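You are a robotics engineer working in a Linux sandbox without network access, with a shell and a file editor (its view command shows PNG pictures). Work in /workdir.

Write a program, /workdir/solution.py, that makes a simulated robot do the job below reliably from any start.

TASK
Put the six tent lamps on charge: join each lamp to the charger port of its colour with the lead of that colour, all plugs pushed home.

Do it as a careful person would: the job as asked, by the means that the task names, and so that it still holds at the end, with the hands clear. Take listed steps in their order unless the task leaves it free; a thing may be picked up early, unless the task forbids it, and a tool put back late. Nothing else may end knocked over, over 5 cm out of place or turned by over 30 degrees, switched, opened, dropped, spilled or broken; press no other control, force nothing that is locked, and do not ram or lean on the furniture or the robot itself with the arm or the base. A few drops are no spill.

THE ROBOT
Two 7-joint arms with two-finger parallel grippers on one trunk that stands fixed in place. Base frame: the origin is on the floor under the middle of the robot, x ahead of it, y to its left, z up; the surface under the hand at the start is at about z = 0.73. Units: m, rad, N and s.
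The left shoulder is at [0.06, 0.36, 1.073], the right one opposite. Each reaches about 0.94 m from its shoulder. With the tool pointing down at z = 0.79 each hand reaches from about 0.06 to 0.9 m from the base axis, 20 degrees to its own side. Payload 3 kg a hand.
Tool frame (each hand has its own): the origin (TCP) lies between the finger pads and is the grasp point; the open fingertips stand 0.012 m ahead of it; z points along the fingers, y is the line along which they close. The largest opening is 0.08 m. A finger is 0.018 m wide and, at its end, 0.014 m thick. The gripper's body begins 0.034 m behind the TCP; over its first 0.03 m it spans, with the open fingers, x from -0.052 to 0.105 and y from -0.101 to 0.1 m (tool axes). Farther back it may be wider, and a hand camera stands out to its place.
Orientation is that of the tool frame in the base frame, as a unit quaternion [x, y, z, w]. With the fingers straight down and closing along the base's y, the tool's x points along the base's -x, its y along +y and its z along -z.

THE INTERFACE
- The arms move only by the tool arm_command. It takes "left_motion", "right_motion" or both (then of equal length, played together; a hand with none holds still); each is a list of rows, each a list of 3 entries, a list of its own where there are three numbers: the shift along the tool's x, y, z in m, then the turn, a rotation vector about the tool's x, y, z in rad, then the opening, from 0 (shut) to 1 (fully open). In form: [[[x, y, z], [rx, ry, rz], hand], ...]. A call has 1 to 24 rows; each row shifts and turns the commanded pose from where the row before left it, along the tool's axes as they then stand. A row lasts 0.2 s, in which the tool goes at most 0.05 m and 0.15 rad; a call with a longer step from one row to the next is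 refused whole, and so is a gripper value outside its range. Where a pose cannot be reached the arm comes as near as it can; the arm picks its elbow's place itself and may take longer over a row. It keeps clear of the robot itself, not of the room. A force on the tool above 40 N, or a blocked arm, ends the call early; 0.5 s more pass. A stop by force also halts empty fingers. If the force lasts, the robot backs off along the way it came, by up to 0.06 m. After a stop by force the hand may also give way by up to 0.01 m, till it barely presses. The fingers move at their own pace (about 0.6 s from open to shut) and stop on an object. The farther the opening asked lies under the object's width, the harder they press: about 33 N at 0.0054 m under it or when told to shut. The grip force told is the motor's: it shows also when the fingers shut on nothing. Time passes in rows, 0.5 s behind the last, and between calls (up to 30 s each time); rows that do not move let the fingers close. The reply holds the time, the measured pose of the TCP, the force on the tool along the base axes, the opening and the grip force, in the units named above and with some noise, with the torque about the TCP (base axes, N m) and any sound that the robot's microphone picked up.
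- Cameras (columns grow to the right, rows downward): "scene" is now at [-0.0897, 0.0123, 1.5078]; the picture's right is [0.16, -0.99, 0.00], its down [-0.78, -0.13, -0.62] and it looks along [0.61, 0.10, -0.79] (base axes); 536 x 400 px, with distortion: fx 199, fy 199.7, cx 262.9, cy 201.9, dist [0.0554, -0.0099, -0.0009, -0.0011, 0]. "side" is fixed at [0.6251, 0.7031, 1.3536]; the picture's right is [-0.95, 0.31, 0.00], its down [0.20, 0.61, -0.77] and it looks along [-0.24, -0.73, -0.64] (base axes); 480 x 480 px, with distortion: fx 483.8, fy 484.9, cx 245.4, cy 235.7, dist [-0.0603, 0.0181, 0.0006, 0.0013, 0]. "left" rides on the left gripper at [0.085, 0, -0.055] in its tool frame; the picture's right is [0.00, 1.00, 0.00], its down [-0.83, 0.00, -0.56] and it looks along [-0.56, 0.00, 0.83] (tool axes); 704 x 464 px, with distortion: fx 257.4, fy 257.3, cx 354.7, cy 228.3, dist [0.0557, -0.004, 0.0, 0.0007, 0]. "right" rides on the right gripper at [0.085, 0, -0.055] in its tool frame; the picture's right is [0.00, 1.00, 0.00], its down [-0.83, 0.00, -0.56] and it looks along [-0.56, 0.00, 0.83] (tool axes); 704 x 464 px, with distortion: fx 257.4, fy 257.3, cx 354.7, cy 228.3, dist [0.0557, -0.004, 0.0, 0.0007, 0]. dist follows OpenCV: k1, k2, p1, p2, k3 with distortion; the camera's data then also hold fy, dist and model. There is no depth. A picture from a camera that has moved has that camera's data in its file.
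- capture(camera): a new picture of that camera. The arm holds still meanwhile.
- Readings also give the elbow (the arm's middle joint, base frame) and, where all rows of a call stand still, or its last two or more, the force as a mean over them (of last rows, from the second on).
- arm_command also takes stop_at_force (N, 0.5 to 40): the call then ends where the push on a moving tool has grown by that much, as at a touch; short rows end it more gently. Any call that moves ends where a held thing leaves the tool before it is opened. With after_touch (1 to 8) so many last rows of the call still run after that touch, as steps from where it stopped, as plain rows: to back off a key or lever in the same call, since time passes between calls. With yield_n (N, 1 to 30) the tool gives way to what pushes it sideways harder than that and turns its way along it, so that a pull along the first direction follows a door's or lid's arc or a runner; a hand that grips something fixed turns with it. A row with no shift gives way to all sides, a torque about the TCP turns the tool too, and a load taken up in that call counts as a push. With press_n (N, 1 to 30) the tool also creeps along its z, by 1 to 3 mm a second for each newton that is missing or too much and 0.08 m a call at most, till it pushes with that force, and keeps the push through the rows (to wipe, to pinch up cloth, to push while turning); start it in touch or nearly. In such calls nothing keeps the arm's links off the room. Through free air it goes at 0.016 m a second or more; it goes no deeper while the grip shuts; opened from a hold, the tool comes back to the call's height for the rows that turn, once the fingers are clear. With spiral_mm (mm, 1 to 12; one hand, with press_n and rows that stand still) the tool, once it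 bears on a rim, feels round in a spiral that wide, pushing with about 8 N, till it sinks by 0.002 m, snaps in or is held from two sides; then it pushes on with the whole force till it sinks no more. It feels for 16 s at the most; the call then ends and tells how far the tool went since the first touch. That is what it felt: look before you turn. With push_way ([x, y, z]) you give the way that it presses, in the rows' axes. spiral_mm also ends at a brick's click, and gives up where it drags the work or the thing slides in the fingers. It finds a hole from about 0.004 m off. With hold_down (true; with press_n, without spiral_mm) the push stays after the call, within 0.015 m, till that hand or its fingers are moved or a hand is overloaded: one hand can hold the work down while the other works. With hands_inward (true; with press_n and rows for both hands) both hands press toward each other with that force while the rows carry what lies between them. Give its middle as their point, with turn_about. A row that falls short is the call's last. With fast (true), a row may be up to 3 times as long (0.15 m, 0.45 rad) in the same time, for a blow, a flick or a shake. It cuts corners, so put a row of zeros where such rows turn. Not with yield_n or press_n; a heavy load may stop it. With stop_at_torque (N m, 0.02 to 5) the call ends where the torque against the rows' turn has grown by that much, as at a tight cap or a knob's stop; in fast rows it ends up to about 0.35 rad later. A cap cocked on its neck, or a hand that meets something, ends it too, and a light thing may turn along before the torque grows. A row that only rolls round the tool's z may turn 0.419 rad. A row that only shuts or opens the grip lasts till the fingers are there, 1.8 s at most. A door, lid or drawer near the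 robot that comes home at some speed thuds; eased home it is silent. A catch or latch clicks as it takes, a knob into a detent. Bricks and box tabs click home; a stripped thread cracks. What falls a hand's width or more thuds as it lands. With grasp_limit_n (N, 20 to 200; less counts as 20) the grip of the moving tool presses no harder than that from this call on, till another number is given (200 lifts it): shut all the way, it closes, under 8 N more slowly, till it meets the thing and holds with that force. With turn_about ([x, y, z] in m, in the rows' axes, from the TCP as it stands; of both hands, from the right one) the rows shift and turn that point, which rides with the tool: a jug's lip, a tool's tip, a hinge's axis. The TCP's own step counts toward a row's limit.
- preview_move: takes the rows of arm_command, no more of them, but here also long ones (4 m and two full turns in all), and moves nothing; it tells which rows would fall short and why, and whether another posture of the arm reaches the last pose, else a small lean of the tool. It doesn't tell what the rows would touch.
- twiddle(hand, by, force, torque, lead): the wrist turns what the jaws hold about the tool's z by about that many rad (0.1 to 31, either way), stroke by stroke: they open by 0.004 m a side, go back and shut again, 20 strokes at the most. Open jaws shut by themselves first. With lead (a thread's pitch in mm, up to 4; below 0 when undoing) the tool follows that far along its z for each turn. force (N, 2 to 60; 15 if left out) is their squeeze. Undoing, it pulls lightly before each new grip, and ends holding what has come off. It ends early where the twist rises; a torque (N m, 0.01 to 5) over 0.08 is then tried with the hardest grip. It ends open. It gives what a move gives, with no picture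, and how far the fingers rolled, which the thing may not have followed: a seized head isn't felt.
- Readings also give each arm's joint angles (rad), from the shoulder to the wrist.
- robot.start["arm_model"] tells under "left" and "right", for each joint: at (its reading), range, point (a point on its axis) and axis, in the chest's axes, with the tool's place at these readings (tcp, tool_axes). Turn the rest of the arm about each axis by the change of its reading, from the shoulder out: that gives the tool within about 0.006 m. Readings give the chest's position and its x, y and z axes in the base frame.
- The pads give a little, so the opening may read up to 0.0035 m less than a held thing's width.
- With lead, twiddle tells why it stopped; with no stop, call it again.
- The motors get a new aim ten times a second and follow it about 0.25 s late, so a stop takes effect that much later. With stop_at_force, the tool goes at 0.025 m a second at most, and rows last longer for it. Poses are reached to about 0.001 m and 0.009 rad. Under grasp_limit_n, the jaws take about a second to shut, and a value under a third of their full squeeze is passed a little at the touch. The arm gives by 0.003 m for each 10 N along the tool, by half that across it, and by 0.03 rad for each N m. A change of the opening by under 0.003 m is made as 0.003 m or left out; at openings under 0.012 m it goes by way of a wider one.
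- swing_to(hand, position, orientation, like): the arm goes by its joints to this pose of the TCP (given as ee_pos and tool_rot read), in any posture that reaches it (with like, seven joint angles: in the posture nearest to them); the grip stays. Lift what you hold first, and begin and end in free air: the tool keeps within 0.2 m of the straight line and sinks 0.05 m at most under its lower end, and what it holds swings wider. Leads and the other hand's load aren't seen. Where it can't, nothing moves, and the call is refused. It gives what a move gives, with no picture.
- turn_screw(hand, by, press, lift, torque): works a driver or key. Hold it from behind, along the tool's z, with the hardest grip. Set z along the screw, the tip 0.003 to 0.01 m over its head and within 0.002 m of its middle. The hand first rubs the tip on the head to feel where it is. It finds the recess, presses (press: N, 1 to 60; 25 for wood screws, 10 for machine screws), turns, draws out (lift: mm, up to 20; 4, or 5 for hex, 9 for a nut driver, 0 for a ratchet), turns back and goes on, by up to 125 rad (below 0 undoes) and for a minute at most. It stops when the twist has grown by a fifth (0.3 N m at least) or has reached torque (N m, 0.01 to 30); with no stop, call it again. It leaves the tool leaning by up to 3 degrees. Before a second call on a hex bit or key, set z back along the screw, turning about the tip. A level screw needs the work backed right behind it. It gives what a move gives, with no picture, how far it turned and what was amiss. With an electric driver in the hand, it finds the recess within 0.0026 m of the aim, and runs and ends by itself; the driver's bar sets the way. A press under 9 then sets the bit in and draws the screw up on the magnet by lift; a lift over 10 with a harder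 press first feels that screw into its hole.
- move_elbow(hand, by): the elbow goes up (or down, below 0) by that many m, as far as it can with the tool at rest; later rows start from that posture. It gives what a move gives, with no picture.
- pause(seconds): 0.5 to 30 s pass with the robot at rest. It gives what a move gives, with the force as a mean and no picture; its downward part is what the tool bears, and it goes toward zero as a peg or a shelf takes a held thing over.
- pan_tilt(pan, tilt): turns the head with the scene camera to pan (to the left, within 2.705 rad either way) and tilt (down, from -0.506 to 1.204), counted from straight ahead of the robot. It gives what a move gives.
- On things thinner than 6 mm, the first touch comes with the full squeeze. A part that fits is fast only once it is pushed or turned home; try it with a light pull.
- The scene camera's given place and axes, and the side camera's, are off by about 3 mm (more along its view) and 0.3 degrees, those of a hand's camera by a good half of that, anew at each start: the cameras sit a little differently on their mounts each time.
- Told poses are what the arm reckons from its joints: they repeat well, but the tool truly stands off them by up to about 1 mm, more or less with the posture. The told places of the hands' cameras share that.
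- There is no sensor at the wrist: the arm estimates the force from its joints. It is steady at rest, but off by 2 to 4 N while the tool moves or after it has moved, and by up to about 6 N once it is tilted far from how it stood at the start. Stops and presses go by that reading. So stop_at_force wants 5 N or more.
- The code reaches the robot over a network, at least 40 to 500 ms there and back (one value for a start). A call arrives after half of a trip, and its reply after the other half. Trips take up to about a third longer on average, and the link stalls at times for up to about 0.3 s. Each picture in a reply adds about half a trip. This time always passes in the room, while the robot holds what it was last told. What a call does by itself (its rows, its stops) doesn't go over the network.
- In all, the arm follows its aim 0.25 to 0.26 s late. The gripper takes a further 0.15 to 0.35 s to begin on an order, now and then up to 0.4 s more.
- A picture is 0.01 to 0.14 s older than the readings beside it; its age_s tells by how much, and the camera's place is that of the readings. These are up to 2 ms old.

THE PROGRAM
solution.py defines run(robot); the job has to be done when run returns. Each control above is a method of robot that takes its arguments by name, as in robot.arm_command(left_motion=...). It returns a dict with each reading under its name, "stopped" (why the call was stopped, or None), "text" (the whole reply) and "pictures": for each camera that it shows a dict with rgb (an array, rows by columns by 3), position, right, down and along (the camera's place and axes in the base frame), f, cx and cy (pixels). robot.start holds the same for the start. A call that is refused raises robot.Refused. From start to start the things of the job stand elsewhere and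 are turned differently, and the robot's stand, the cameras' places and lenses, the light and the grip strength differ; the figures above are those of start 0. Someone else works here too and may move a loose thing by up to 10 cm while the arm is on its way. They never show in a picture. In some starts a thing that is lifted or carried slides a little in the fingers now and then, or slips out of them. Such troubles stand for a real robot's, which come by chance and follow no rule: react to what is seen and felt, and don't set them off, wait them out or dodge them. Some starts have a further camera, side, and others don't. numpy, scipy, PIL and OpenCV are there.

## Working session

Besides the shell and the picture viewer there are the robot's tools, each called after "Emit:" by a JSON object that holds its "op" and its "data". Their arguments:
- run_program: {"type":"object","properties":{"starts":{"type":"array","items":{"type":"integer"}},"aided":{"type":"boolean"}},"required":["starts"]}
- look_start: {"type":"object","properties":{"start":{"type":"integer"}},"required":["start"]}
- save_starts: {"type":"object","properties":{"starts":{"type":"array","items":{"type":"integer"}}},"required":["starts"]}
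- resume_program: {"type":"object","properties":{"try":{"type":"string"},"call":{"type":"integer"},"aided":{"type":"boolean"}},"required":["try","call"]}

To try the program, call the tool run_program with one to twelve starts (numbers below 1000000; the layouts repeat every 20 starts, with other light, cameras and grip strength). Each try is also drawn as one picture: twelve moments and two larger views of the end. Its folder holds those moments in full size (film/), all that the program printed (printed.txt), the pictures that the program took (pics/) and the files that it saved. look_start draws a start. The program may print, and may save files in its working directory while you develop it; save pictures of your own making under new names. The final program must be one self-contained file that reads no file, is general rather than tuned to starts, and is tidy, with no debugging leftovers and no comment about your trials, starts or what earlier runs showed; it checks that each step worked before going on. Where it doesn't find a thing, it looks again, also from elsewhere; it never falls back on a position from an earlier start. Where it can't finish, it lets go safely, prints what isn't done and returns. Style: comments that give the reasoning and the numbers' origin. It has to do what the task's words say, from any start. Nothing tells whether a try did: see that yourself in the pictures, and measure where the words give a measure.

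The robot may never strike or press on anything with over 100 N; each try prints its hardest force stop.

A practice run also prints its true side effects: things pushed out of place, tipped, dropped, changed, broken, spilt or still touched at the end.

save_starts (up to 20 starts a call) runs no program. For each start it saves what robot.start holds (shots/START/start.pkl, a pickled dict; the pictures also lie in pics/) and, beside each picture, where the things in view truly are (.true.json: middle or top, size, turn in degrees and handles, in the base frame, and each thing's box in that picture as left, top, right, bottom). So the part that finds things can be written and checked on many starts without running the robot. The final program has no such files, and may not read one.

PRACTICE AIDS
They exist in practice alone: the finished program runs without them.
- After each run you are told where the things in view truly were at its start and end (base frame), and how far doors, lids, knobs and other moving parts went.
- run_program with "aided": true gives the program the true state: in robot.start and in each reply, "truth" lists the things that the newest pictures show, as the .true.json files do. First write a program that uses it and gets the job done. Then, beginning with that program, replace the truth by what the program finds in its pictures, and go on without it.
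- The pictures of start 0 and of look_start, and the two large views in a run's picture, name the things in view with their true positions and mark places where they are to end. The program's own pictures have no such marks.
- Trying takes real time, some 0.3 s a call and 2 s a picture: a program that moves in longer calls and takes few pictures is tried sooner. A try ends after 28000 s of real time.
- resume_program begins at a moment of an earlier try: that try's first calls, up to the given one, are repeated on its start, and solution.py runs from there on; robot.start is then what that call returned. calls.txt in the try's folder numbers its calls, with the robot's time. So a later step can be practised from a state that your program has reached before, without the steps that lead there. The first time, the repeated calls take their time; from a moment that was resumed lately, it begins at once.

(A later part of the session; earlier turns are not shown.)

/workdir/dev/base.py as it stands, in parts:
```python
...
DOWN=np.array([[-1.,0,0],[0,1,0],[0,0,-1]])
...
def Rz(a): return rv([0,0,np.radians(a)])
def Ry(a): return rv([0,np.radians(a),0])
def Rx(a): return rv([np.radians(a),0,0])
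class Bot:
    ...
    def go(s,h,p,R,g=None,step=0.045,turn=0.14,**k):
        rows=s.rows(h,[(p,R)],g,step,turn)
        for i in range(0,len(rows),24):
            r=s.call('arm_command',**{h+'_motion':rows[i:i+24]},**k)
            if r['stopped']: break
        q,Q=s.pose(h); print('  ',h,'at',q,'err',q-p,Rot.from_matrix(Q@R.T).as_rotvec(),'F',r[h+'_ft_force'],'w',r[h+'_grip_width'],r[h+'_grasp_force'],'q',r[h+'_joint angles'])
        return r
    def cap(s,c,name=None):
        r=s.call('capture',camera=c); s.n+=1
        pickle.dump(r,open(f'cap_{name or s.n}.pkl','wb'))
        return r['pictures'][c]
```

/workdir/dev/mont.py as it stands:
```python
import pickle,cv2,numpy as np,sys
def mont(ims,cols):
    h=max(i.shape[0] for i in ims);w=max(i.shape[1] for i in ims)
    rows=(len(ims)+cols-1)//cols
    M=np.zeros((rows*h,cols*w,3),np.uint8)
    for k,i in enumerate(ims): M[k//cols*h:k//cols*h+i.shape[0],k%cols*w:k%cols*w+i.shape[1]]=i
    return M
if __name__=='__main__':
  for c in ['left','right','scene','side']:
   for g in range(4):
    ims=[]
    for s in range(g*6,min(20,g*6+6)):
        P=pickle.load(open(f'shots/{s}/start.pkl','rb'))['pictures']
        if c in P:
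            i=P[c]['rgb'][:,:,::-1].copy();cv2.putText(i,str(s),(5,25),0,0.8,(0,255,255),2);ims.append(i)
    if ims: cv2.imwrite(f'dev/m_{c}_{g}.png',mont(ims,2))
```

View /workdir/dev/a.png

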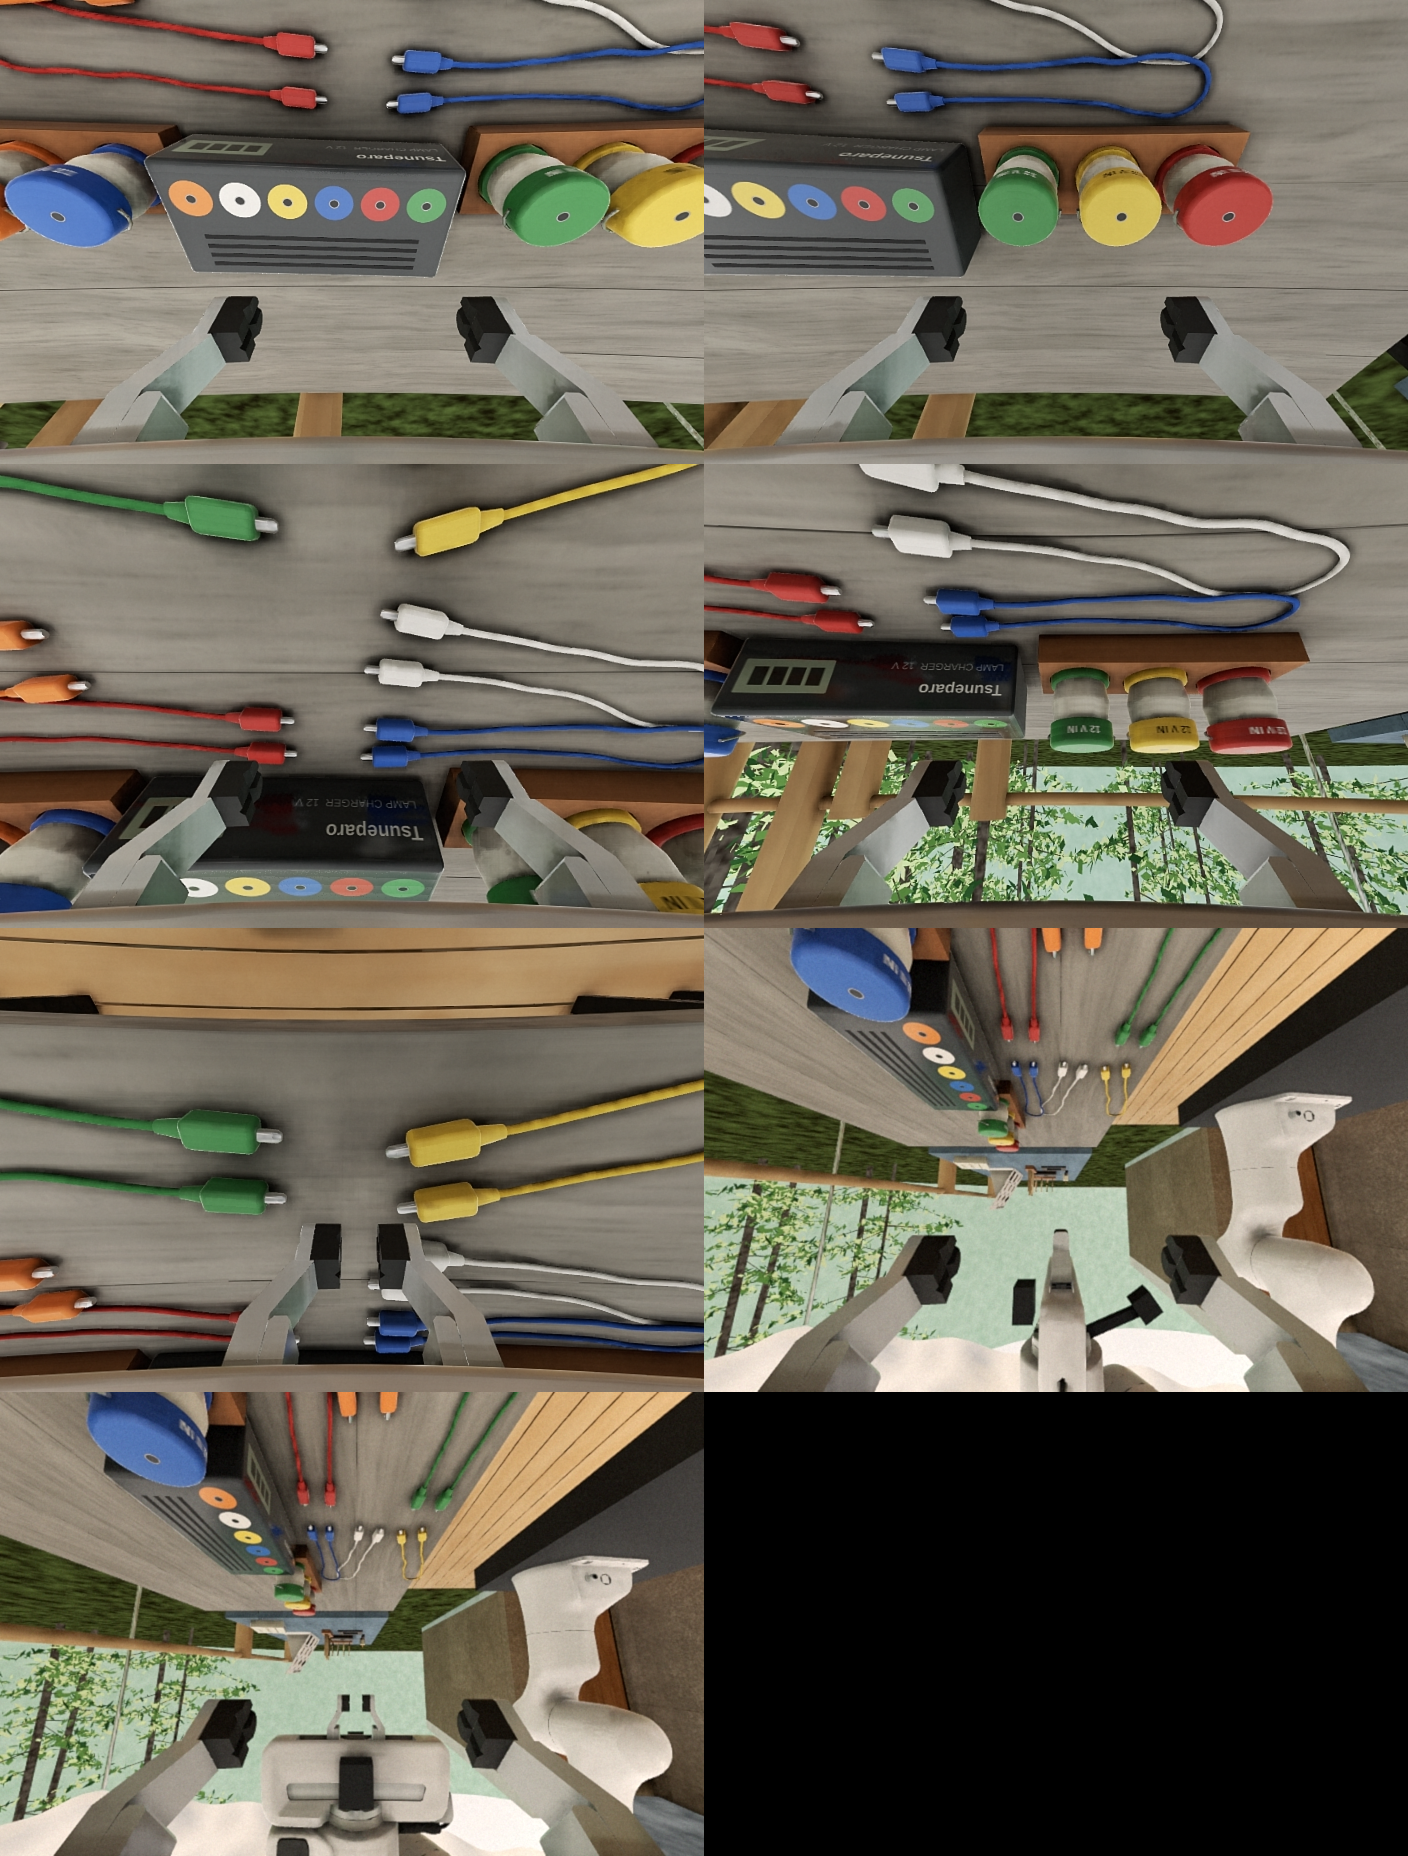

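View /workdir/runs/002_start0/film.png

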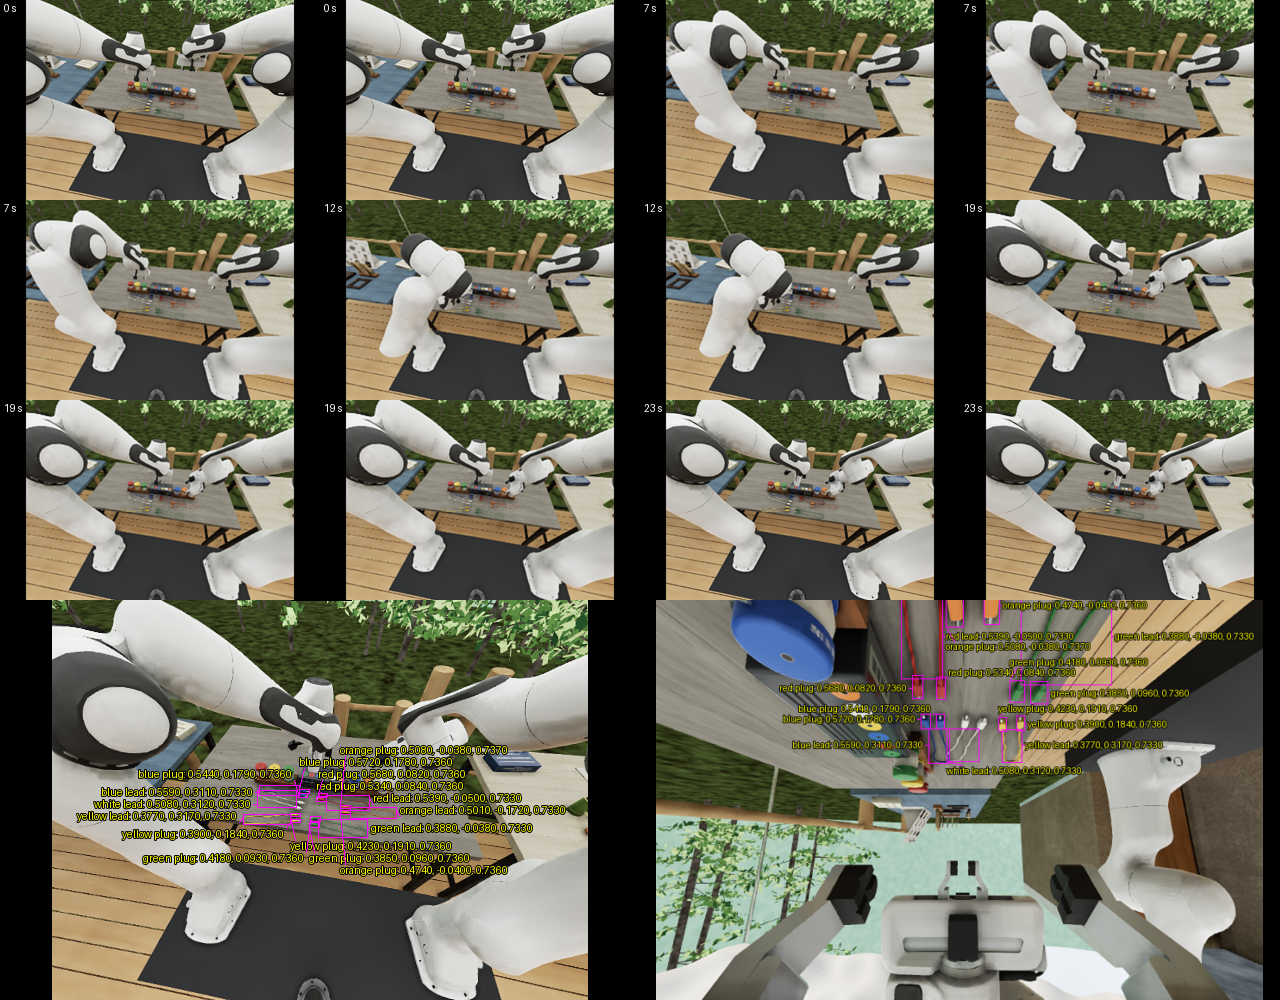

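```bash
cd /workdir; cat > dev/cam.py <<'E'
import json,numpy as np,cv2
np.set_printoptions(precision=4,suppress=True,linewidth=200)
def load(f):
    d=json.load(open(f+'.json')); d={k:(np.array(v) if isinstance(v,list) else v) for k,v in d.items()}; d['rgb']=cv2.imread(f+'.png')[:,:,::-1].copy(); return d
def K(p): return np.array([[p['f'],0,p['cx']],[0,p['fy'],p['cy']],[0,0,1]])
def Rm(p): return np.array([p['right'],p['down'],p['along']])
def ray(p,uv):
    n=cv2.undistortPoints(np.array(uv,float).reshape(-1,1,2),K(p),p['dist']).reshape(-1,2)
    d=np.c_[n,np.ones(len(n))]@Rm(p); return (d/np.linalg.norm(d,axis=1)[:,None]).squeeze()
def proj(p,X):
    c=(np.array(X,float).reshape(-1,3)-p['position'])@Rm(p).T
    return cv2.projectPoints(c,np.zeros(3),np.zeros(3),K(p),p['dist'])[0].squeeze()
def onz(p,uv,z):
    d=np.atleast_2d(ray(p,uv)); return (p['position']+d*((z-p['position'][2])/d[:,2:3])).squeeze()
def tri(obs):
    A=np.zeros((3,3));b=np.zeros(3)
    for p,uv in obs:
        d=ray(p,uv);M=np.eye(3)-np.outer(d,d);A+=M;b+=M@p['position']
    X=np.linalg.solve(A,b);return X,[np.round(np.linalg.norm(proj(p,X)-uv),1) for p,uv in obs]
def crop(p,x0,y0,x1,y1,s):
    im=cv2.resize(p['rgb'][y0:y1,x0:x1,::-1],None,fx=s,fy=s,interpolation=cv2.INTER_CUBIC)
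    return im
E
cd dev; python3 -c "
from cam import *
from mont import mont
L=lambda n:load('../runs/002_start0/pics/'+n)
a,b,c,d,e,f,g=[L(n) for n in ['003_left','006_left','008_left','011_left','013_left','017_right','019_right']]
print('green port',tri([(a,(426,206)),(b,(209,206)),(c,(402,425))]))
print('red port',tri([(a,(380,205)),(b,(159,204)),(c,(351,424))]))
print('yellow port',tri([(a,(287,202)),(b,(54,199)),(c,(247,423))]))
print('green lamp',tri([(a,(563,217)),(b,(313,217))]))
print('yellow lamp',tri([(a,(682,216)),(b,(416,217))]))
print('charger fr top corner',tri([(a,(464,172)),(c,(441,405))]))
print('charger fr bottom corner',onz(a,(447,144),.73),onz(c,(422,316),.73),onz(a,(187,134),.73))
print('rack',tri([(a,(478,126)),(b,(275,126))]), onz(b,[(275,126),(546,132)],0.748))
z=.7365
print(onz(e,[(282,209),(260,208),(182,201),(155,198),(215,182),(215,225)],z))
cv2.imwrite('a.png',mont([crop(e,130,150,530,400,2.5),crop(f,260,270,500,464,4),crop(g,230,280,470,464,4),crop(b,270,100,590,270,3)],2))
"
```

```text
green port (array([0.6346, 0.1849, 0.7988]), [np.float64(0.5), np.float64(0.4), np.float64(0.1)])
red port (array([0.6331, 0.149 , 0.7991]), [np.float64(0.1), np.float64(0.2), np.float64(0.2)])
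yellow port (array([0.6305, 0.0771, 0.7986]), [np.float64(0.4), np.float64(0.5), np.float64(0.1)])
green lamp (array([0.6291, 0.2688, 0.8238]), [np.float64(0.2), np.float64(0.2)])
yellow lamp (array([0.6286, 0.3399, 0.8241]), [np.float64(0.5), np.float64(0.5)])
charger fr top corner (array([0.607 , 0.2077, 0.7975]), [np.float64(0.3), np.float64(0.3)])
charger fr bottom corner [0.6069 0.2153 0.73  ] [0.6073 0.2106 0.73  ] [ 0.5992 -0.0223  0.73  ]
rack (array([0.5872, 0.2312, 0.7481]), [np.float64(0.2), np.float64(0.2)]) [[0.5871 0.2311 0.748 ]
 [0.5935 0.4563 0.748 ]]
[[0.386  0.1208 0.7365]
 [0.3856 0.1123 0.7365]
 [0.3826 0.084  0.7365]
 [0.3814 0.0749 0.7365]
 [0.3747 0.0985 0.7365]
 [0.3935 0.0928 0.7365]]
```

View /workdir/dev/a.png

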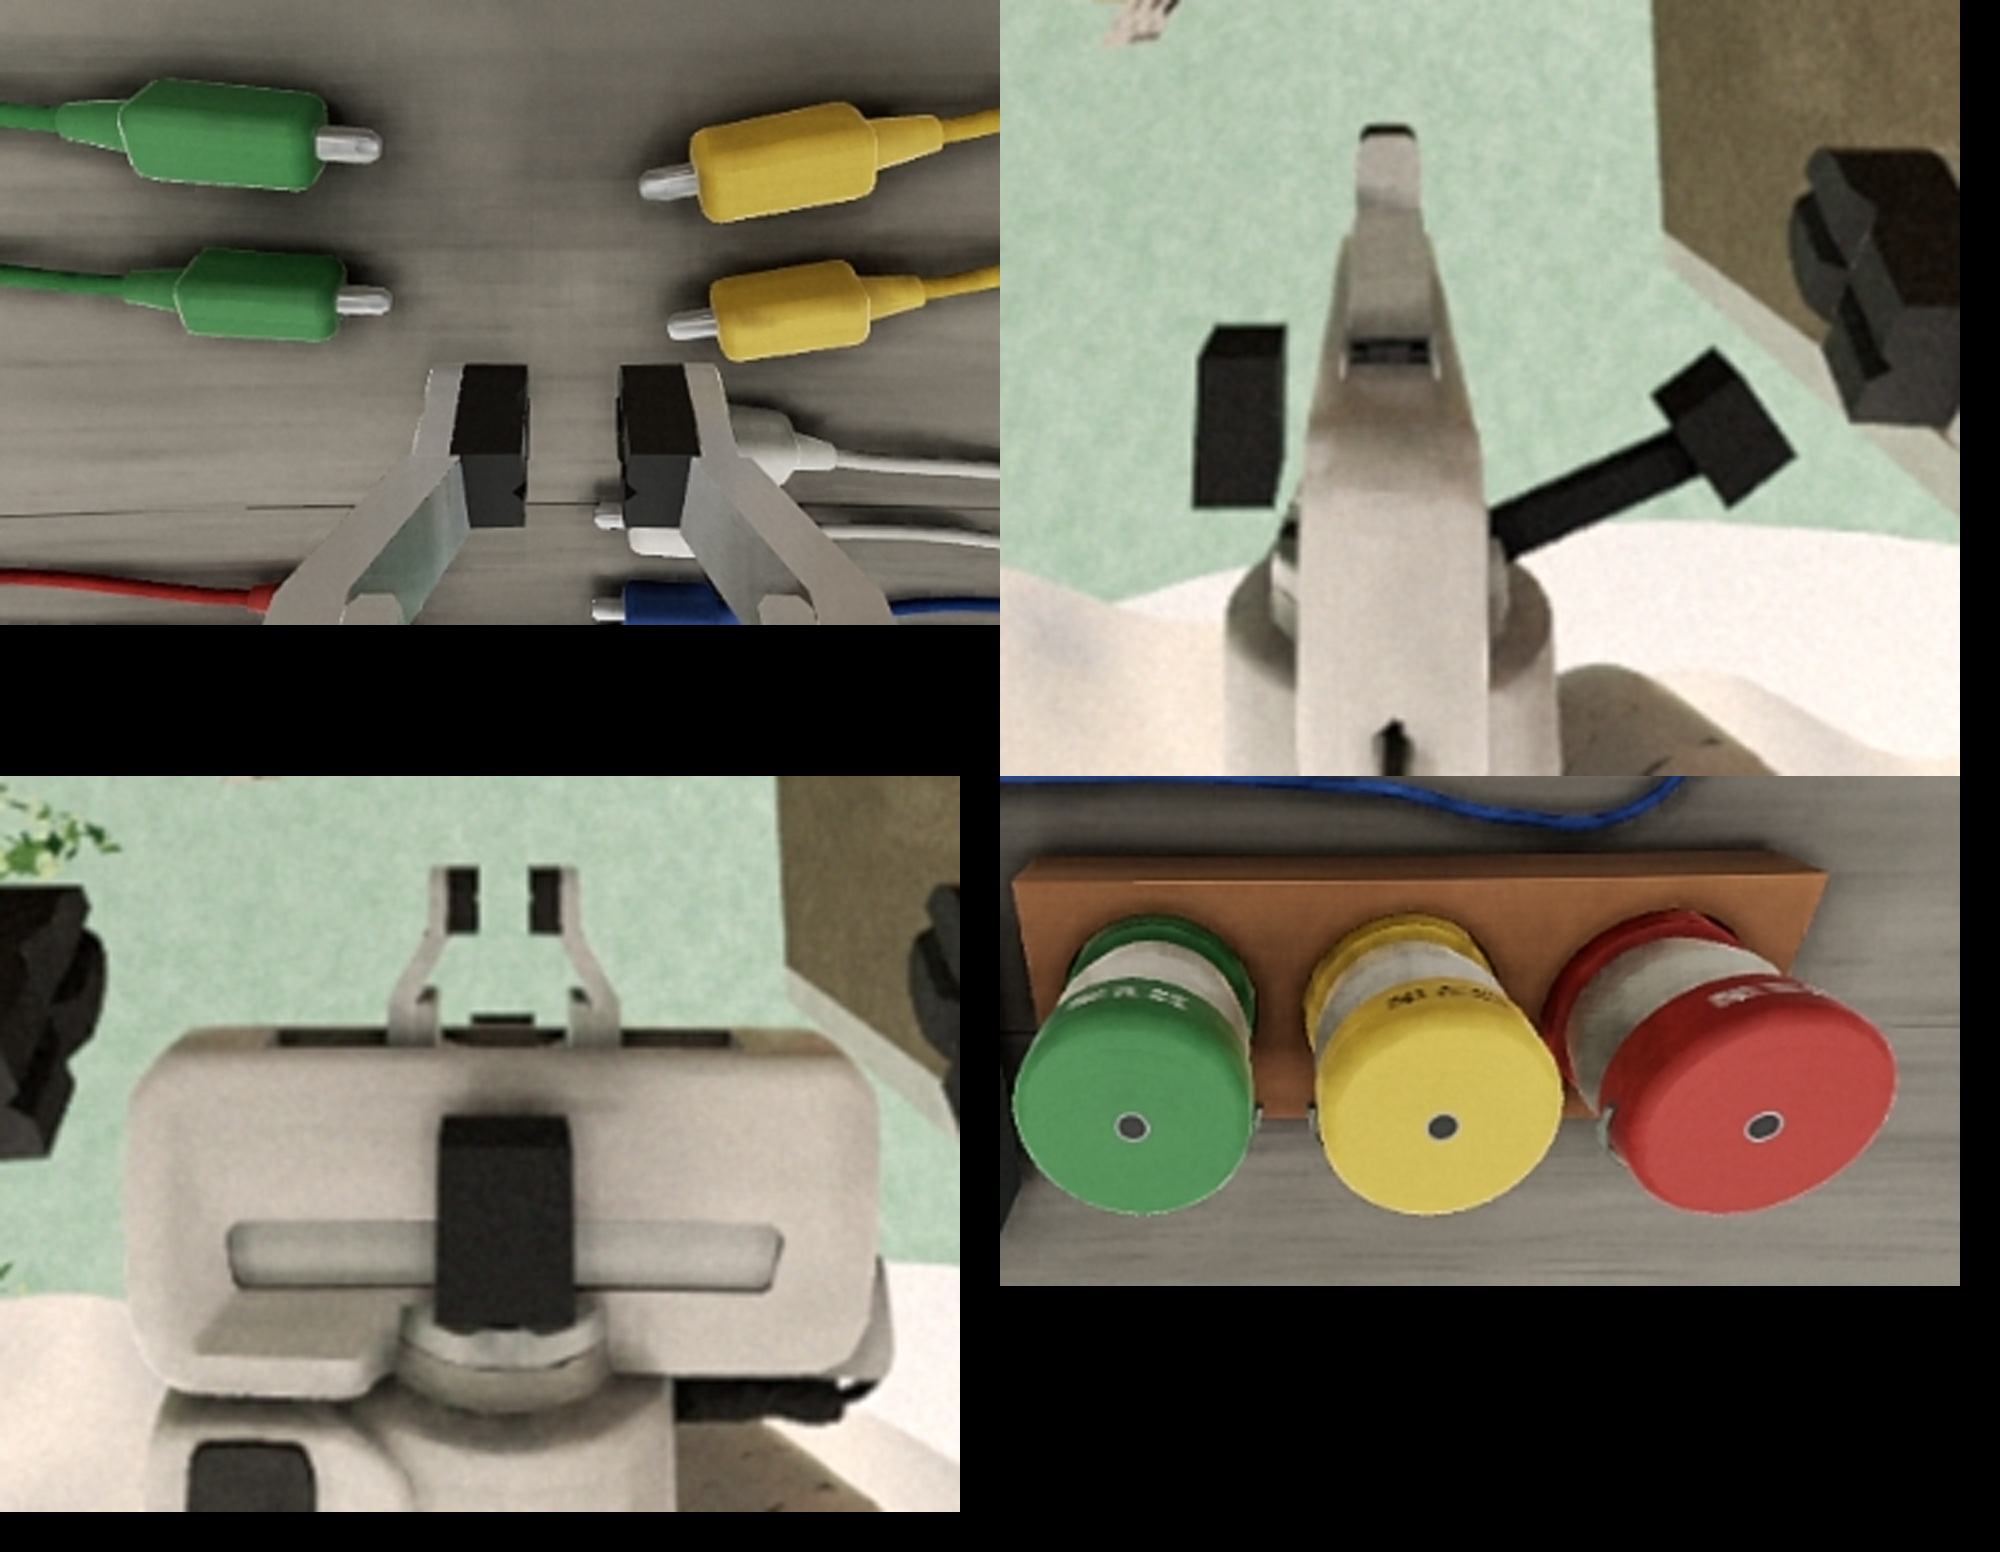

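```bash
cd /workdir; cat > dev/kin.py <<'E'
import pickle,numpy as np
from scipy.spatial.transform import Rotation as Rot
from base import *
class Kin:
    def __init__(s,m,chest=np.array([0,0,1.073])):
        s.at=np.array(m['at']);s.lo,s.hi=np.array(m['range']).T
        s.pt=np.array(m['point'])+chest;s.ax=np.array(m['axis']);s.ax/=np.linalg.norm(s.ax,axis=1)[:,None]
        s.tcp=np.array(m['tcp'])+chest;s.R=Rot.from_matrix(np.array(m['tool_axes']).T).as_matrix()
        s.Kx=np.array([[[0,-a[2],a[1]],[a[2],0,-a[0]],[-a[1],a[0],0]] for a in s.ax]);s.K2=s.Kx@s.Kx
    def fk(s,q):
        d=q-s.at;Rs=np.eye(3)+np.sin(d)[:,None,None]*s.Kx+(1-np.cos(d))[:,None,None]*s.K2
        R=np.eye(3);t=np.zeros(3);P=np.zeros((7,3));A=np.zeros((7,3))
        for i in range(7):
            P[i]=R@s.pt[i]+t;A[i]=R@s.ax[i];R=R@Rs[i];t=P[i]-R@s.pt[i]
        return R@s.tcp+t,R@s.R,P,A
    def ik(s,p,R,q,it=60,margin=0.0):
        q=q.copy()
        for k in range(it):
            x,Q,P,A=s.fk(q)
            e=np.r_[p-x,0.3*Rot.from_matrix(R@Q.T).as_rotvec()]
            J=np.r_[np.cross(A,x-P).T,0.3*A.T]
            Ji=J.T@np.linalg.inv(J@J.T+1e-4*np.eye(6))
            g=np.exp(-(q-s.lo)/0.25)-np.exp(-(s.hi-q)/0.25)
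            dq=Ji@e+(np.eye(7)-Ji@J)@g*(0.5 if k<it-8 else 0)
            dq*=min(1,0.3/np.abs(dq).max()); q=np.clip(q+dq,s.lo,s.hi)
        return q,np.linalg.norm(e),np.minimum(q-s.lo,s.hi-q).min(),P
S=pickle.load(open('/workdir/shots/0/start.pkl','rb'))
KIN={h:Kin(S['arm_model'][h]) for h in('left','right')}
if __name__=='__main__':
    for h in ('left','right'):
        k=KIN[h];q0=np.array([0.2,0,0.1,2.3,0,0.8,0.3]) 
        print(h,'insert B')
        for x in (0.57,0.65,0.78):
          for y in (-0.35,-0.15,0,0.15,0.35,0.48):
            o=[]
            for yaw in (-40,-20,0,20,40):
                q,e,m,P=k.ik(np.array([x,y,0.82]),Rz(yaw)@Ry(-45)@DOWN,q0)
                o.append(f'{m:5.2f}({P[3,2]:.2f})' if e<1e-3 else '     -     ')
            print(x,f'{y:5.2f}',*o)
        print(h,'pick B; yaw of the tip direction')
        sg=1 if h=='left' else -1
        for x in (0.33,0.45,0.6,0.7):
          for y in (-0.15,0.05,0.25):
            o=[]
            for yaw in (0,30,60,90,120,150,180,210,240,270,300,330):
                q1=q0.copy();q1[6]=0.3*sg+np.radians(((180-sg*yaw+180+45)%360)-180-45)
                q,e,m,P=k.ik(np.array([x,y*sg,0.745]),Rz(180-sg*yaw)@Ry(45)@DOWN,np.clip(q1,k.lo,k.hi))
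                o.append(f'{m:5.2f}' if e<1e-3 else '  -  ')
            print(x,f'{y*sg:5.2f}',*o)
E
cd dev; python3 kin.py
```

```text
left insert B
0.57 -0.35  0.50(1.10)  0.46(1.09)      -           -           -     
0.57 -0.15  0.19(1.22)  0.38(1.20)  0.69(1.18)  0.58(1.16)  0.43(1.12)
0.57  0.00      -       0.06(1.25)  0.19(1.13)  0.70(1.20)  0.57(1.16)
0.57  0.15      -           -       0.27(1.15)  0.10(1.10)  0.70(1.20)
0.57  0.35  0.65(1.34)      -           -       0.27(1.15)  0.09(1.10)
0.57  0.48  0.71(1.33)  0.70(1.34)      -       0.32(1.16)  0.22(1.14)
0.65 -0.35      -           -           -           -           -     
0.65 -0.15  0.33(1.19)  0.47(1.18)  0.66(1.17)  0.56(1.14)  0.39(1.10)
0.65  0.00  0.14(1.24)  0.16(1.23)  0.41(1.20)  0.67(1.18)  0.55(1.15)
0.65  0.15  0.12(1.24)      -       0.11(1.24)  0.10(1.16)  0.66(1.19)
0.65  0.35  0.36(1.22)  0.04(1.25)      -       0.06(1.25)  0.13(1.11)
0.65  0.48  0.94(1.30)  0.25(1.23)      -           -       0.24(1.14)
0.78 -0.35      -           -           -           -           -     
0.78 -0.15  0.44(1.08)  0.45(1.09)  0.39(1.07)      -           -     
0.78  0.00  0.45(1.16)  0.41(1.17)  0.62(1.17)  0.60(1.15)  0.48(1.11)
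0.78  0.15  0.42(1.19)  0.26(1.21)  0.34(1.20)  0.61(1.18)  0.60(1.16)
0.78  0.35  0.62(1.20)  0.30(1.21)  0.18(1.23)  0.32(1.20)  0.62(1.19)
0.78  0.48  0.84(1.22)  0.46(1.19)  0.23(1.22)  0.24(1.21)  0.48(1.19)
left pick B; yaw of the tip direction
0.33 -0.15  1.00  0.13   -    0.56  0.97  0.92  0.81  0.69  0.62  0.68  0.79  0.92
0.33  0.05  0.47   -    0.02  0.49  0.55  0.68  0.84  0.97  0.99  0.91  0.76  0.60
0.33  0.25   -     -    0.17  0.26  0.37  0.48  0.55  0.58  0.53  0.44  0.31  0.20
0.45 -0.15  0.94  0.11   -    0.75  0.86  0.76  0.57   -     -    0.44  0.68  0.84
0.45  0.05  0.71   -    0.31  0.75  0.83  1.01  0.92  0.86  0.88  0.95  0.96  0.79
0.45  0.25  0.12   -    0.47  0.55  0.70  0.85  0.95  0.96  0.87  0.71  0.56  0.47
0.6 -0.15  0.71  0.23  0.22  0.71  0.60   -     -     -     -     -     -    0.63
0.6  0.05  0.19   -    0.17  0.92  0.85  0.69  0.50  0.34  0.50  0.70  0.86  0.95
0.6  0.25   -     -    0.89  0.99  0.93  0.82  0.74  0.75  0.84  0.96  0.95  0.89
0.7 -0.15  0.51  0.42  0.52  0.47   -     -     -     -     -     -     -    0.28
0.7  0.05  0.30  0.08  0.74  0.74  0.58   -     -     -     -     -    0.65  0.78
0.7  0.25   -    0.03  0.89  0.83  0.68  0.41   -     -    0.52  0.74  0.87  0.88
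right insert B
0.57 -0.35  0.09(1.10)  0.27(1.15)      -           -       0.65(1.34)
0.57 -0.15  0.70(1.20)  0.10(1.10)  0.27(1.15)      -           -     
0.57  0.00  0.57(1.16)  0.70(1.20)  0.19(1.13)  0.06(1.25)      -     
0.57  0.15  0.43(1.12)  0.58(1.16)  0.69(1.18)  0.38(1.20)  0.19(1.22)
0.57  0.35      -           -           -       0.46(1.09)  0.50(1.10)
0.57  0.48      -           -           -           -           -     
0.65 -0.35  0.13(1.11)  0.06(1.25)      -       0.04(1.25)  0.36(1.22)
0.65 -0.15  0.66(1.19)  0.10(1.16)  0.12(1.24)      -       0.13(1.24)
0.65  0.00  0.55(1.15)  0.67(1.18)  0.41(1.20)  0.16(1.23)  0.14(1.24)
0.65  0.15  0.39(1.10)  0.56(1.14)  0.66(1.17)  0.47(1.18)  0.33(1.19)
0.65  0.35      -           -           -           -           -     
0.65  0.48      -           -           -           -           -     
0.78 -0.35  0.62(1.19)  0.32(1.20)  0.18(1.23)  0.30(1.21)  0.62(1.20)
0.78 -0.15  0.60(1.16)  0.61(1.18)  0.34(1.20)  0.26(1.21)  0.42(1.19)
0.78  0.00  0.48(1.11)  0.60(1.15)  0.62(1.17)  0.41(1.17)  0.45(1.16)
0.78  0.15      -           -       0.39(1.07)  0.45(1.09)  0.44(1.08)
0.78  0.35      -           -           -           -           -     
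0.78  0.48      -           -           -           -           -     
right pick B; yaw of the tip direction
0.33  0.15  1.00  0.68   -     -    0.97  0.93  0.81  0.68  0.62  0.66  0.76  0.92
0.33 -0.05  0.47   -     -     -    0.55  0.68  0.84  0.97  1.00  0.92  0.77  0.60
0.33 -0.25   -     -     -     -    0.37  0.48  0.55  0.57  0.53  0.43   -    0.18
0.45  0.15  0.89  0.11   -    0.47  0.89  0.77  0.57   -     -    0.43  0.66  0.85
0.45 -0.05  0.13   -     -    0.22  0.84  1.02  0.92  0.86  0.87  0.94  0.98  0.79
0.45 -0.25   -     -     -     -    0.70  0.85  0.95  0.96  0.87  0.72  0.57  0.46
0.6  0.15  0.62  0.23  0.23   -    0.61   -     -     -     -     -     -    0.62
0.6 -0.05  0.18   -    0.08   -    0.86  0.70  0.50  0.34  0.50  0.69  0.83  0.88
0.6 -0.25   -     -    0.25   -    0.93  0.82  0.74  0.75  0.84  0.95   -    0.27
0.7  0.15  0.48  0.43  0.27   -     -     -     -     -     -     -     -    0.27
0.7 -0.05  0.31  0.08  0.35   -    0.59   -     -     -     -     -     -    0.68
0.7 -0.25   -    0.03   -     -    0.68  0.41   -     -    0.52  0.74   -    0.41
```

```bash
cd /workdir; cat >> dev/base.py <<'E'
def lookat(cam,target,up=(0,0,1)):
    # tool pose that puts the hand camera at cam looking at target
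    a=np.array(target,float)-cam;a/=np.linalg.norm(a)
    d=np.array(up,float);d=d-a*(a@d);d/=np.linalg.norm(d);r=np.cross(d,a)
    C=np.array([[0,1,0],[-.8262,0,-.5634],[-.5634,0,.8262]])
    R=np.array([r,d,a]).T@C
    return np.array(cam)-R@[0.085,0,-0.055],R
E
cat dev/base.py > solution.py; cat >> solution.py <<'E'
def run(robot):
    b=Bot(robot)
    b.go('right',[0.5,-0.30,0.98],Rx(30)@Rz(90)@DOWN)
    c=np.array([0.423,0.191,0.7365]);a=np.array([0.23,-0.973,0]);yaw=np.degrees(np.arctan2(a[1],a[0]))+180
    R=Rz(yaw)@Ry(45)@DOWN
    p=c-a*0.004+[0,0,0.0095]
    b.go('left',p+[0,0,0.12],R,g=0.02/0.08); b.cap('left')
    b.go('left',p+[0,0,0.03],R); b.cap('left');b.cap('right')
    b.go('left',p-[0,0,0.003],R,stop_at_force=6); b.cap('left')
    b.go('left',p,R); b.cap('left')
    b.go('left',p,R,g=0); b.cap('left')
    b.go('left',p+[0,0,0.10],R); b.cap('left');b.cap('right');b.cap('side')
    R=Rz(20)@Ry(-45)@DOWN
    hole=np.array([0.6305,0.0771,0.7988])
    tip=0.027*np.array([.707,0,.707])-0.0095*np.array([.707,0,-.707])
    b.go('left',hole+[-0.1,0,0.06]-R@tip,R); b.cap('left');b.cap('right');b.cap('side')
    b.go('left',hole+[0,0,0.03]-R@tip,R); b.cap('left');b.cap('right');b.cap('side')
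    b.go('left',hole+[0,0,0.006]-R@tip,R); b.cap('left');b.cap('right');b.cap('side')
E
cat > dev/show.py <<'E'
import sys,glob,cv2,os
from mont import mont
run=glob.glob('/workdir/runs/%03d_*'%int(sys.argv[1]))[0]
cols=int(sys.argv[2]);sc=float(sys.argv[3])
fs=[f for f in sorted(glob.glob(run+'/pics/*.png')) if '/000_' not in f]
if len(sys.argv)>4:
    sel=[]
    for a in sys.argv[4:]:
        if ':' in a: sel+=fs[slice(*[int(x) if x else None for x in a.split(':')])]
        else: sel+=[f for f in fs if int(os.path.basename(f).split('_')[0])==int(a)]
    fs=sel
ims=[]
for f in fs:
    i=cv2.resize(cv2.imread(f),None,fx=sc,fy=sc,interpolation=cv2.INTER_AREA);cv2.putText(i,os.path.basename(f)[:-4],(3,14),0,0.5,(255,0,255),1);ims.append(i)
cv2.imwrite('/workdir/dev/a.png',mont(ims,cols));print(len(fs))
E
```

```text
(no output)
```

Emit:
{"op": "run_program", "data": {"starts": [0]}}

```text
start 0: the program ran to its end; ended at 22 s after 28 calls; force stops 1, the hardest at 40 N; side effects: lamp lead yellow b is still touched; picture: runs/003_start0/film.png
truly, at the start (base frame, m): red lead middle [0.539, -0.05, 0.733]; red plug middle [0.534, 0.084, 0.736], turned 53.0 degrees; red plug middle [0.568, 0.082, 0.736], turned 122.0 degrees; yellow lead middle [0.377, 0.317, 0.733]; yellow plug middle [0.39, 0.184, 0.736], turned 154.0 degrees; yellow plug middle [0.423, 0.191, 0.736], turned 155.0 degrees; green lead middle [0.388, -0.038, 0.733]; green plug middle [0.385, 0.096, 0.736], turned 76.0 degrees; green plug middle [0.418, 0.093, 0.736], turned 104.0 degrees; blue lead middle [0.559, 0.311, 0.733]; blue plug middle [0.544, 0.179, 0.736], turned 22.0 degrees; blue plug middle [0.572, 0.178, 0.736], turned 9.0 degrees; orange lead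 middle [0.501, -0.172, 0.733]; orange plug middle [0.474, -0.04, 0.736], turned 105.0 degrees; orange plug middle [0.508, -0.038, 0.737], turned -84.0 degrees; white lead middle [0.508, 0.312, 0.733]
truly, at the end (base frame, m): red lead middle [0.539, -0.05, 0.733]; red plug middle [0.534, 0.084, 0.736], turned 53.0 degrees; red plug middle [0.568, 0.082, 0.736], turned 122.0 degrees; yellow lead middle [0.568, 0.183, 0.79]; yellow plug middle [0.375, 0.186, 0.736], turned 107.0 degrees; yellow plug middle [0.631, 0.077, 0.827], turned -160.0 degrees; green lead middle [0.388, -0.038, 0.733]; green plug middle [0.385, 0.096, 0.736], turned 76.0 degrees; green plug middle [0.418, 0.093, 0.736], turned 104.0 degrees; blue lead middle [0.559, 0.311, 0.733]; blue plug middle [0.544, 0.179, 0.736], turned 22.0 degrees; blue plug middle [0.572, 0.178, 0.736], turned 9.0 degrees; orange lead middle [0.501, -0.172, 0.733]; orange plug middle [0.474, -0.04, 0.736], turned 105.0 degrees; orange plug middle [0.508, -0.038, 0.737], turned -84.0 degrees; white lead middle [0.508, 0.312, 0.733]
 pics=['left']
[capture 1.8s t=None] stopped=None pics=['right']
[arm_command 3.4s t=10.1] stopped=stopped in row 1 (left hand): the force on the tool passed its limit at 40 N (the readings are from after the stop); the commanded pose is now the measured one pics=[]
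   left at [0.4215 0.1946 0.745 ] err [-0.0006 -0.0003  0.002 ] [-0.0015  0.0043  0.0009] F [-0.6, 1.2, 0.5] w 0.0202 0.1 q [0.25, 0.442, 0.005, 2.576, 1.936, 0.731, 0.171]
[capture 1.1s t=None] stopped=None pics=['left']
[arm_command 1.3s t=11.2] stopped=None pics=[]
   left at [0.4226 0.1952 0.7462] err [0.0005 0.0003 0.0002] [-0.0001  0.0031  0.0015] F [-1.0, 1.8, -0.1] w 0.0204 0.1 q [0.248, 0.438, 0.005, 2.574, 1.93, 0.73, 0.175]
[capture 1.1s t=None] stopped=None pics=['left']
[arm_command 2.9s t=12.7] stopped=None pics=[]
   left at [0.4214 0.1948 0.7461] err [-0.0007 -0.0001  0.0001] [ 0.0013 -0.0036 -0.0004] F [-0.1, 1.3, -0.1] w 0.0124 33.1 q [0.25, 0.436, 0.005, 2.578, 1.944, 0.731, 0.159]
[capture 1.6s t=None] stopped=None pics=['left']
[arm_command 3.3s t=14.1] stopped=None pics=[]
   left at [0.4231 0.1942 0.8458] err [ 0.001  -0.0007 -0.0002] [ 0.0024  0.0025 -0.0045] F [0.1, 0.6, -0.8] w 0.0124 33.2 q [0.251, 0.08, 0.024, 2.719, 1.702, 0.674, 0.494]
[capture 1.3s t=None] stopped=None pics=['left']
[capture 1.4s t=None] stopped=None pics=['right']
[capture 1.1s t=None] stopped=None pics=['side']
[arm_command 7.2s t=18.4] stopped=None pics=[]
   left at [0.5216 0.0745 0.8867] err [0.     0.0006 0.0009] [-0.0067 -0.004   0.0048] F [-1.1, 1.0, 1.0] w 0.0124 33.1 q [1.936, 0.78, -1.237, 2.482, -0.25, 0.066, 1.532]
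[capture 2.1s t=None] stopped=None pics=['left']
[capture 1.3s t=None] stopped=None pics=['right']
[capture 1.1s t=None] stopped=None pics=['side']
[arm_command 4.5s t=20.2] stopped=None pics=[]
   left at [0.6206 0.074  0.8552] err [-0.001   0.0001 -0.0006] [ 0.0011 -0.0045 -0.003 ] F [-1.6, -0.9, 0.5] w 0.0124 32.6 q [1.532, 0.883, -1.016, 2.194, -0.244, 0.038, 1.452]
[capture 1.9s t=None] stopped=None pics=['left']
[capture 2.0s t=None] stopped=None pics=['right']
[capture 1.6s t=None] stopped=None pics=['side']
[arm_command 4.5s t=21.6] stopped=None pics=[]
   left at [0.6221 0.0743 0.8322] err [0.0005 0.0004 0.0004] [0.0024 0.0048 0.0003] F [-1.0, 1.3, 1.9] w 0.0124 32.7 q [1.497, 0.93, -0.976, 2.171, -0.227, 0.021, 1.466]
[capture 1.9s t=None] stopped=None pics=['left']
[capture 2.1s t=None] stopped=None pics=['right']
[capture 1.4s t=None] stopped=None pics=['side']
```

```bash
cd /workdir; ls runs; grep -v capture runs/003*/printed.txt; python3 dev/show.py 3 3 0.8
```

```text
002_start0
003_start0
[arm_command 2.8s t=3.0] stopped=None pics=[]
   right at [ 0.4994 -0.2995  0.9804] err [-0.0006  0.0005  0.0004] [ 0.0044 -0.0017  0.001 ] F [-0.5, -2.3, -0.3] w 0.08 0.0 q [0.162, -0.15, -0.183, 2.52, 0.661, 0.897, -2.046]
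[arm_command 2.8s t=6.4] stopped=None pics=[]
   left at [0.422  0.1946 0.8656] err [-0.0001 -0.0003 -0.0004] [-0.0005 -0.0046  0.0015] F [-0.8, 1.5, 2.5] w 0.0204 0.1 q [0.267, 0.005, 0.014, 2.747, 1.663, 0.665, 0.557]
[arm_command 1.6s t=7.7] stopped=None pics=[]
   left at [0.4222 0.1955 0.7765] err [0.0001 0.0006 0.0005] [-0.0046  0.0034 -0.0004] F [0.5, 1.7, 1.2] w 0.0204 0.0 q [0.251, 0.332, 0.007, 2.625, 1.874, 0.714, 0.255]
[arm_command 3.4s t=10.1] stopped=stopped in row 1 (left hand): the force on the tool passed its limit at 40 N (the readings are from after the stop); the commanded pose is now the measured one pics=[]
   left at [0.4215 0.1946 0.745 ] err [-0.0006 -0.0003  0.002 ] [-0.0015  0.0043  0.0009] F [-0.6, 1.2, 0.5] w 0.0202 0.1 q [0.25, 0.442, 0.005, 2.576, 1.936, 0.731, 0.171]
[arm_command 1.3s t=11.2] stopped=None pics=[]
   left at [0.4226 0.1952 0.7462] err [0.0005 0.0003 0.0002] [-0.0001  0.0031  0.0015] F [-1.0, 1.8, -0.1] w 0.0204 0.1 q [0.248, 0.438, 0.005, 2.574, 1.93, 0.73, 0.175]
[arm_command 2.9s t=12.7] stopped=None pics=[]
   left at [0.4214 0.1948 0.7461] err [-0.0007 -0.0001  0.0001] [ 0.0013 -0.0036 -0.0004] F [-0.1, 1.3, -0.1] w 0.0124 33.1 q [0.25, 0.436, 0.005, 2.578, 1.944, 0.731, 0.159]
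[arm_command 3.3s t=14.1] stopped=None pics=[]
   left at [0.4231 0.1942 0.8458] err [ 0.001  -0.0007 -0.0002] [ 0.0024  0.0025 -0.0045] F [0.1, 0.6, -0.8] w 0.0124 33.2 q [0.251, 0.08, 0.024, 2.719, 1.702, 0.674, 0.494]
[arm_command 7.2s t=18.4] stopped=None pics=[]
   left at [0.5216 0.0745 0.8867] err [0.     0.0006 0.0009] [-0.0067 -0.004   0.0048] F [-1.1, 1.0, 1.0] w 0.0124 33.1 q [1.936, 0.78, -1.237, 2.482, -0.25, 0.066, 1.532]
[arm_command 4.5s t=20.2] stopped=None pics=[]
   left at [0.6206 0.074  0.8552] err [-0.001   0.0001 -0.0006] [ 0.0011 -0.0045 -0.003 ] F [-1.6, -0.9, 0.5] w 0.0124 32.6 q [1.532, 0.883, -1.016, 2.194, -0.244, 0.038, 1.452]
[arm_command 4.5s t=21.6] stopped=None pics=[]
   left at [0.6221 0.0743 0.8322] err [0.0005 0.0004 0.0004] [0.0024 0.0048 0.0003] F [-1.0, 1.3, 1.9] w 0.0124 32.7 q [1.497, 0.93, -0.976, 2.171, -0.227, 0.021, 1.466]
18
```

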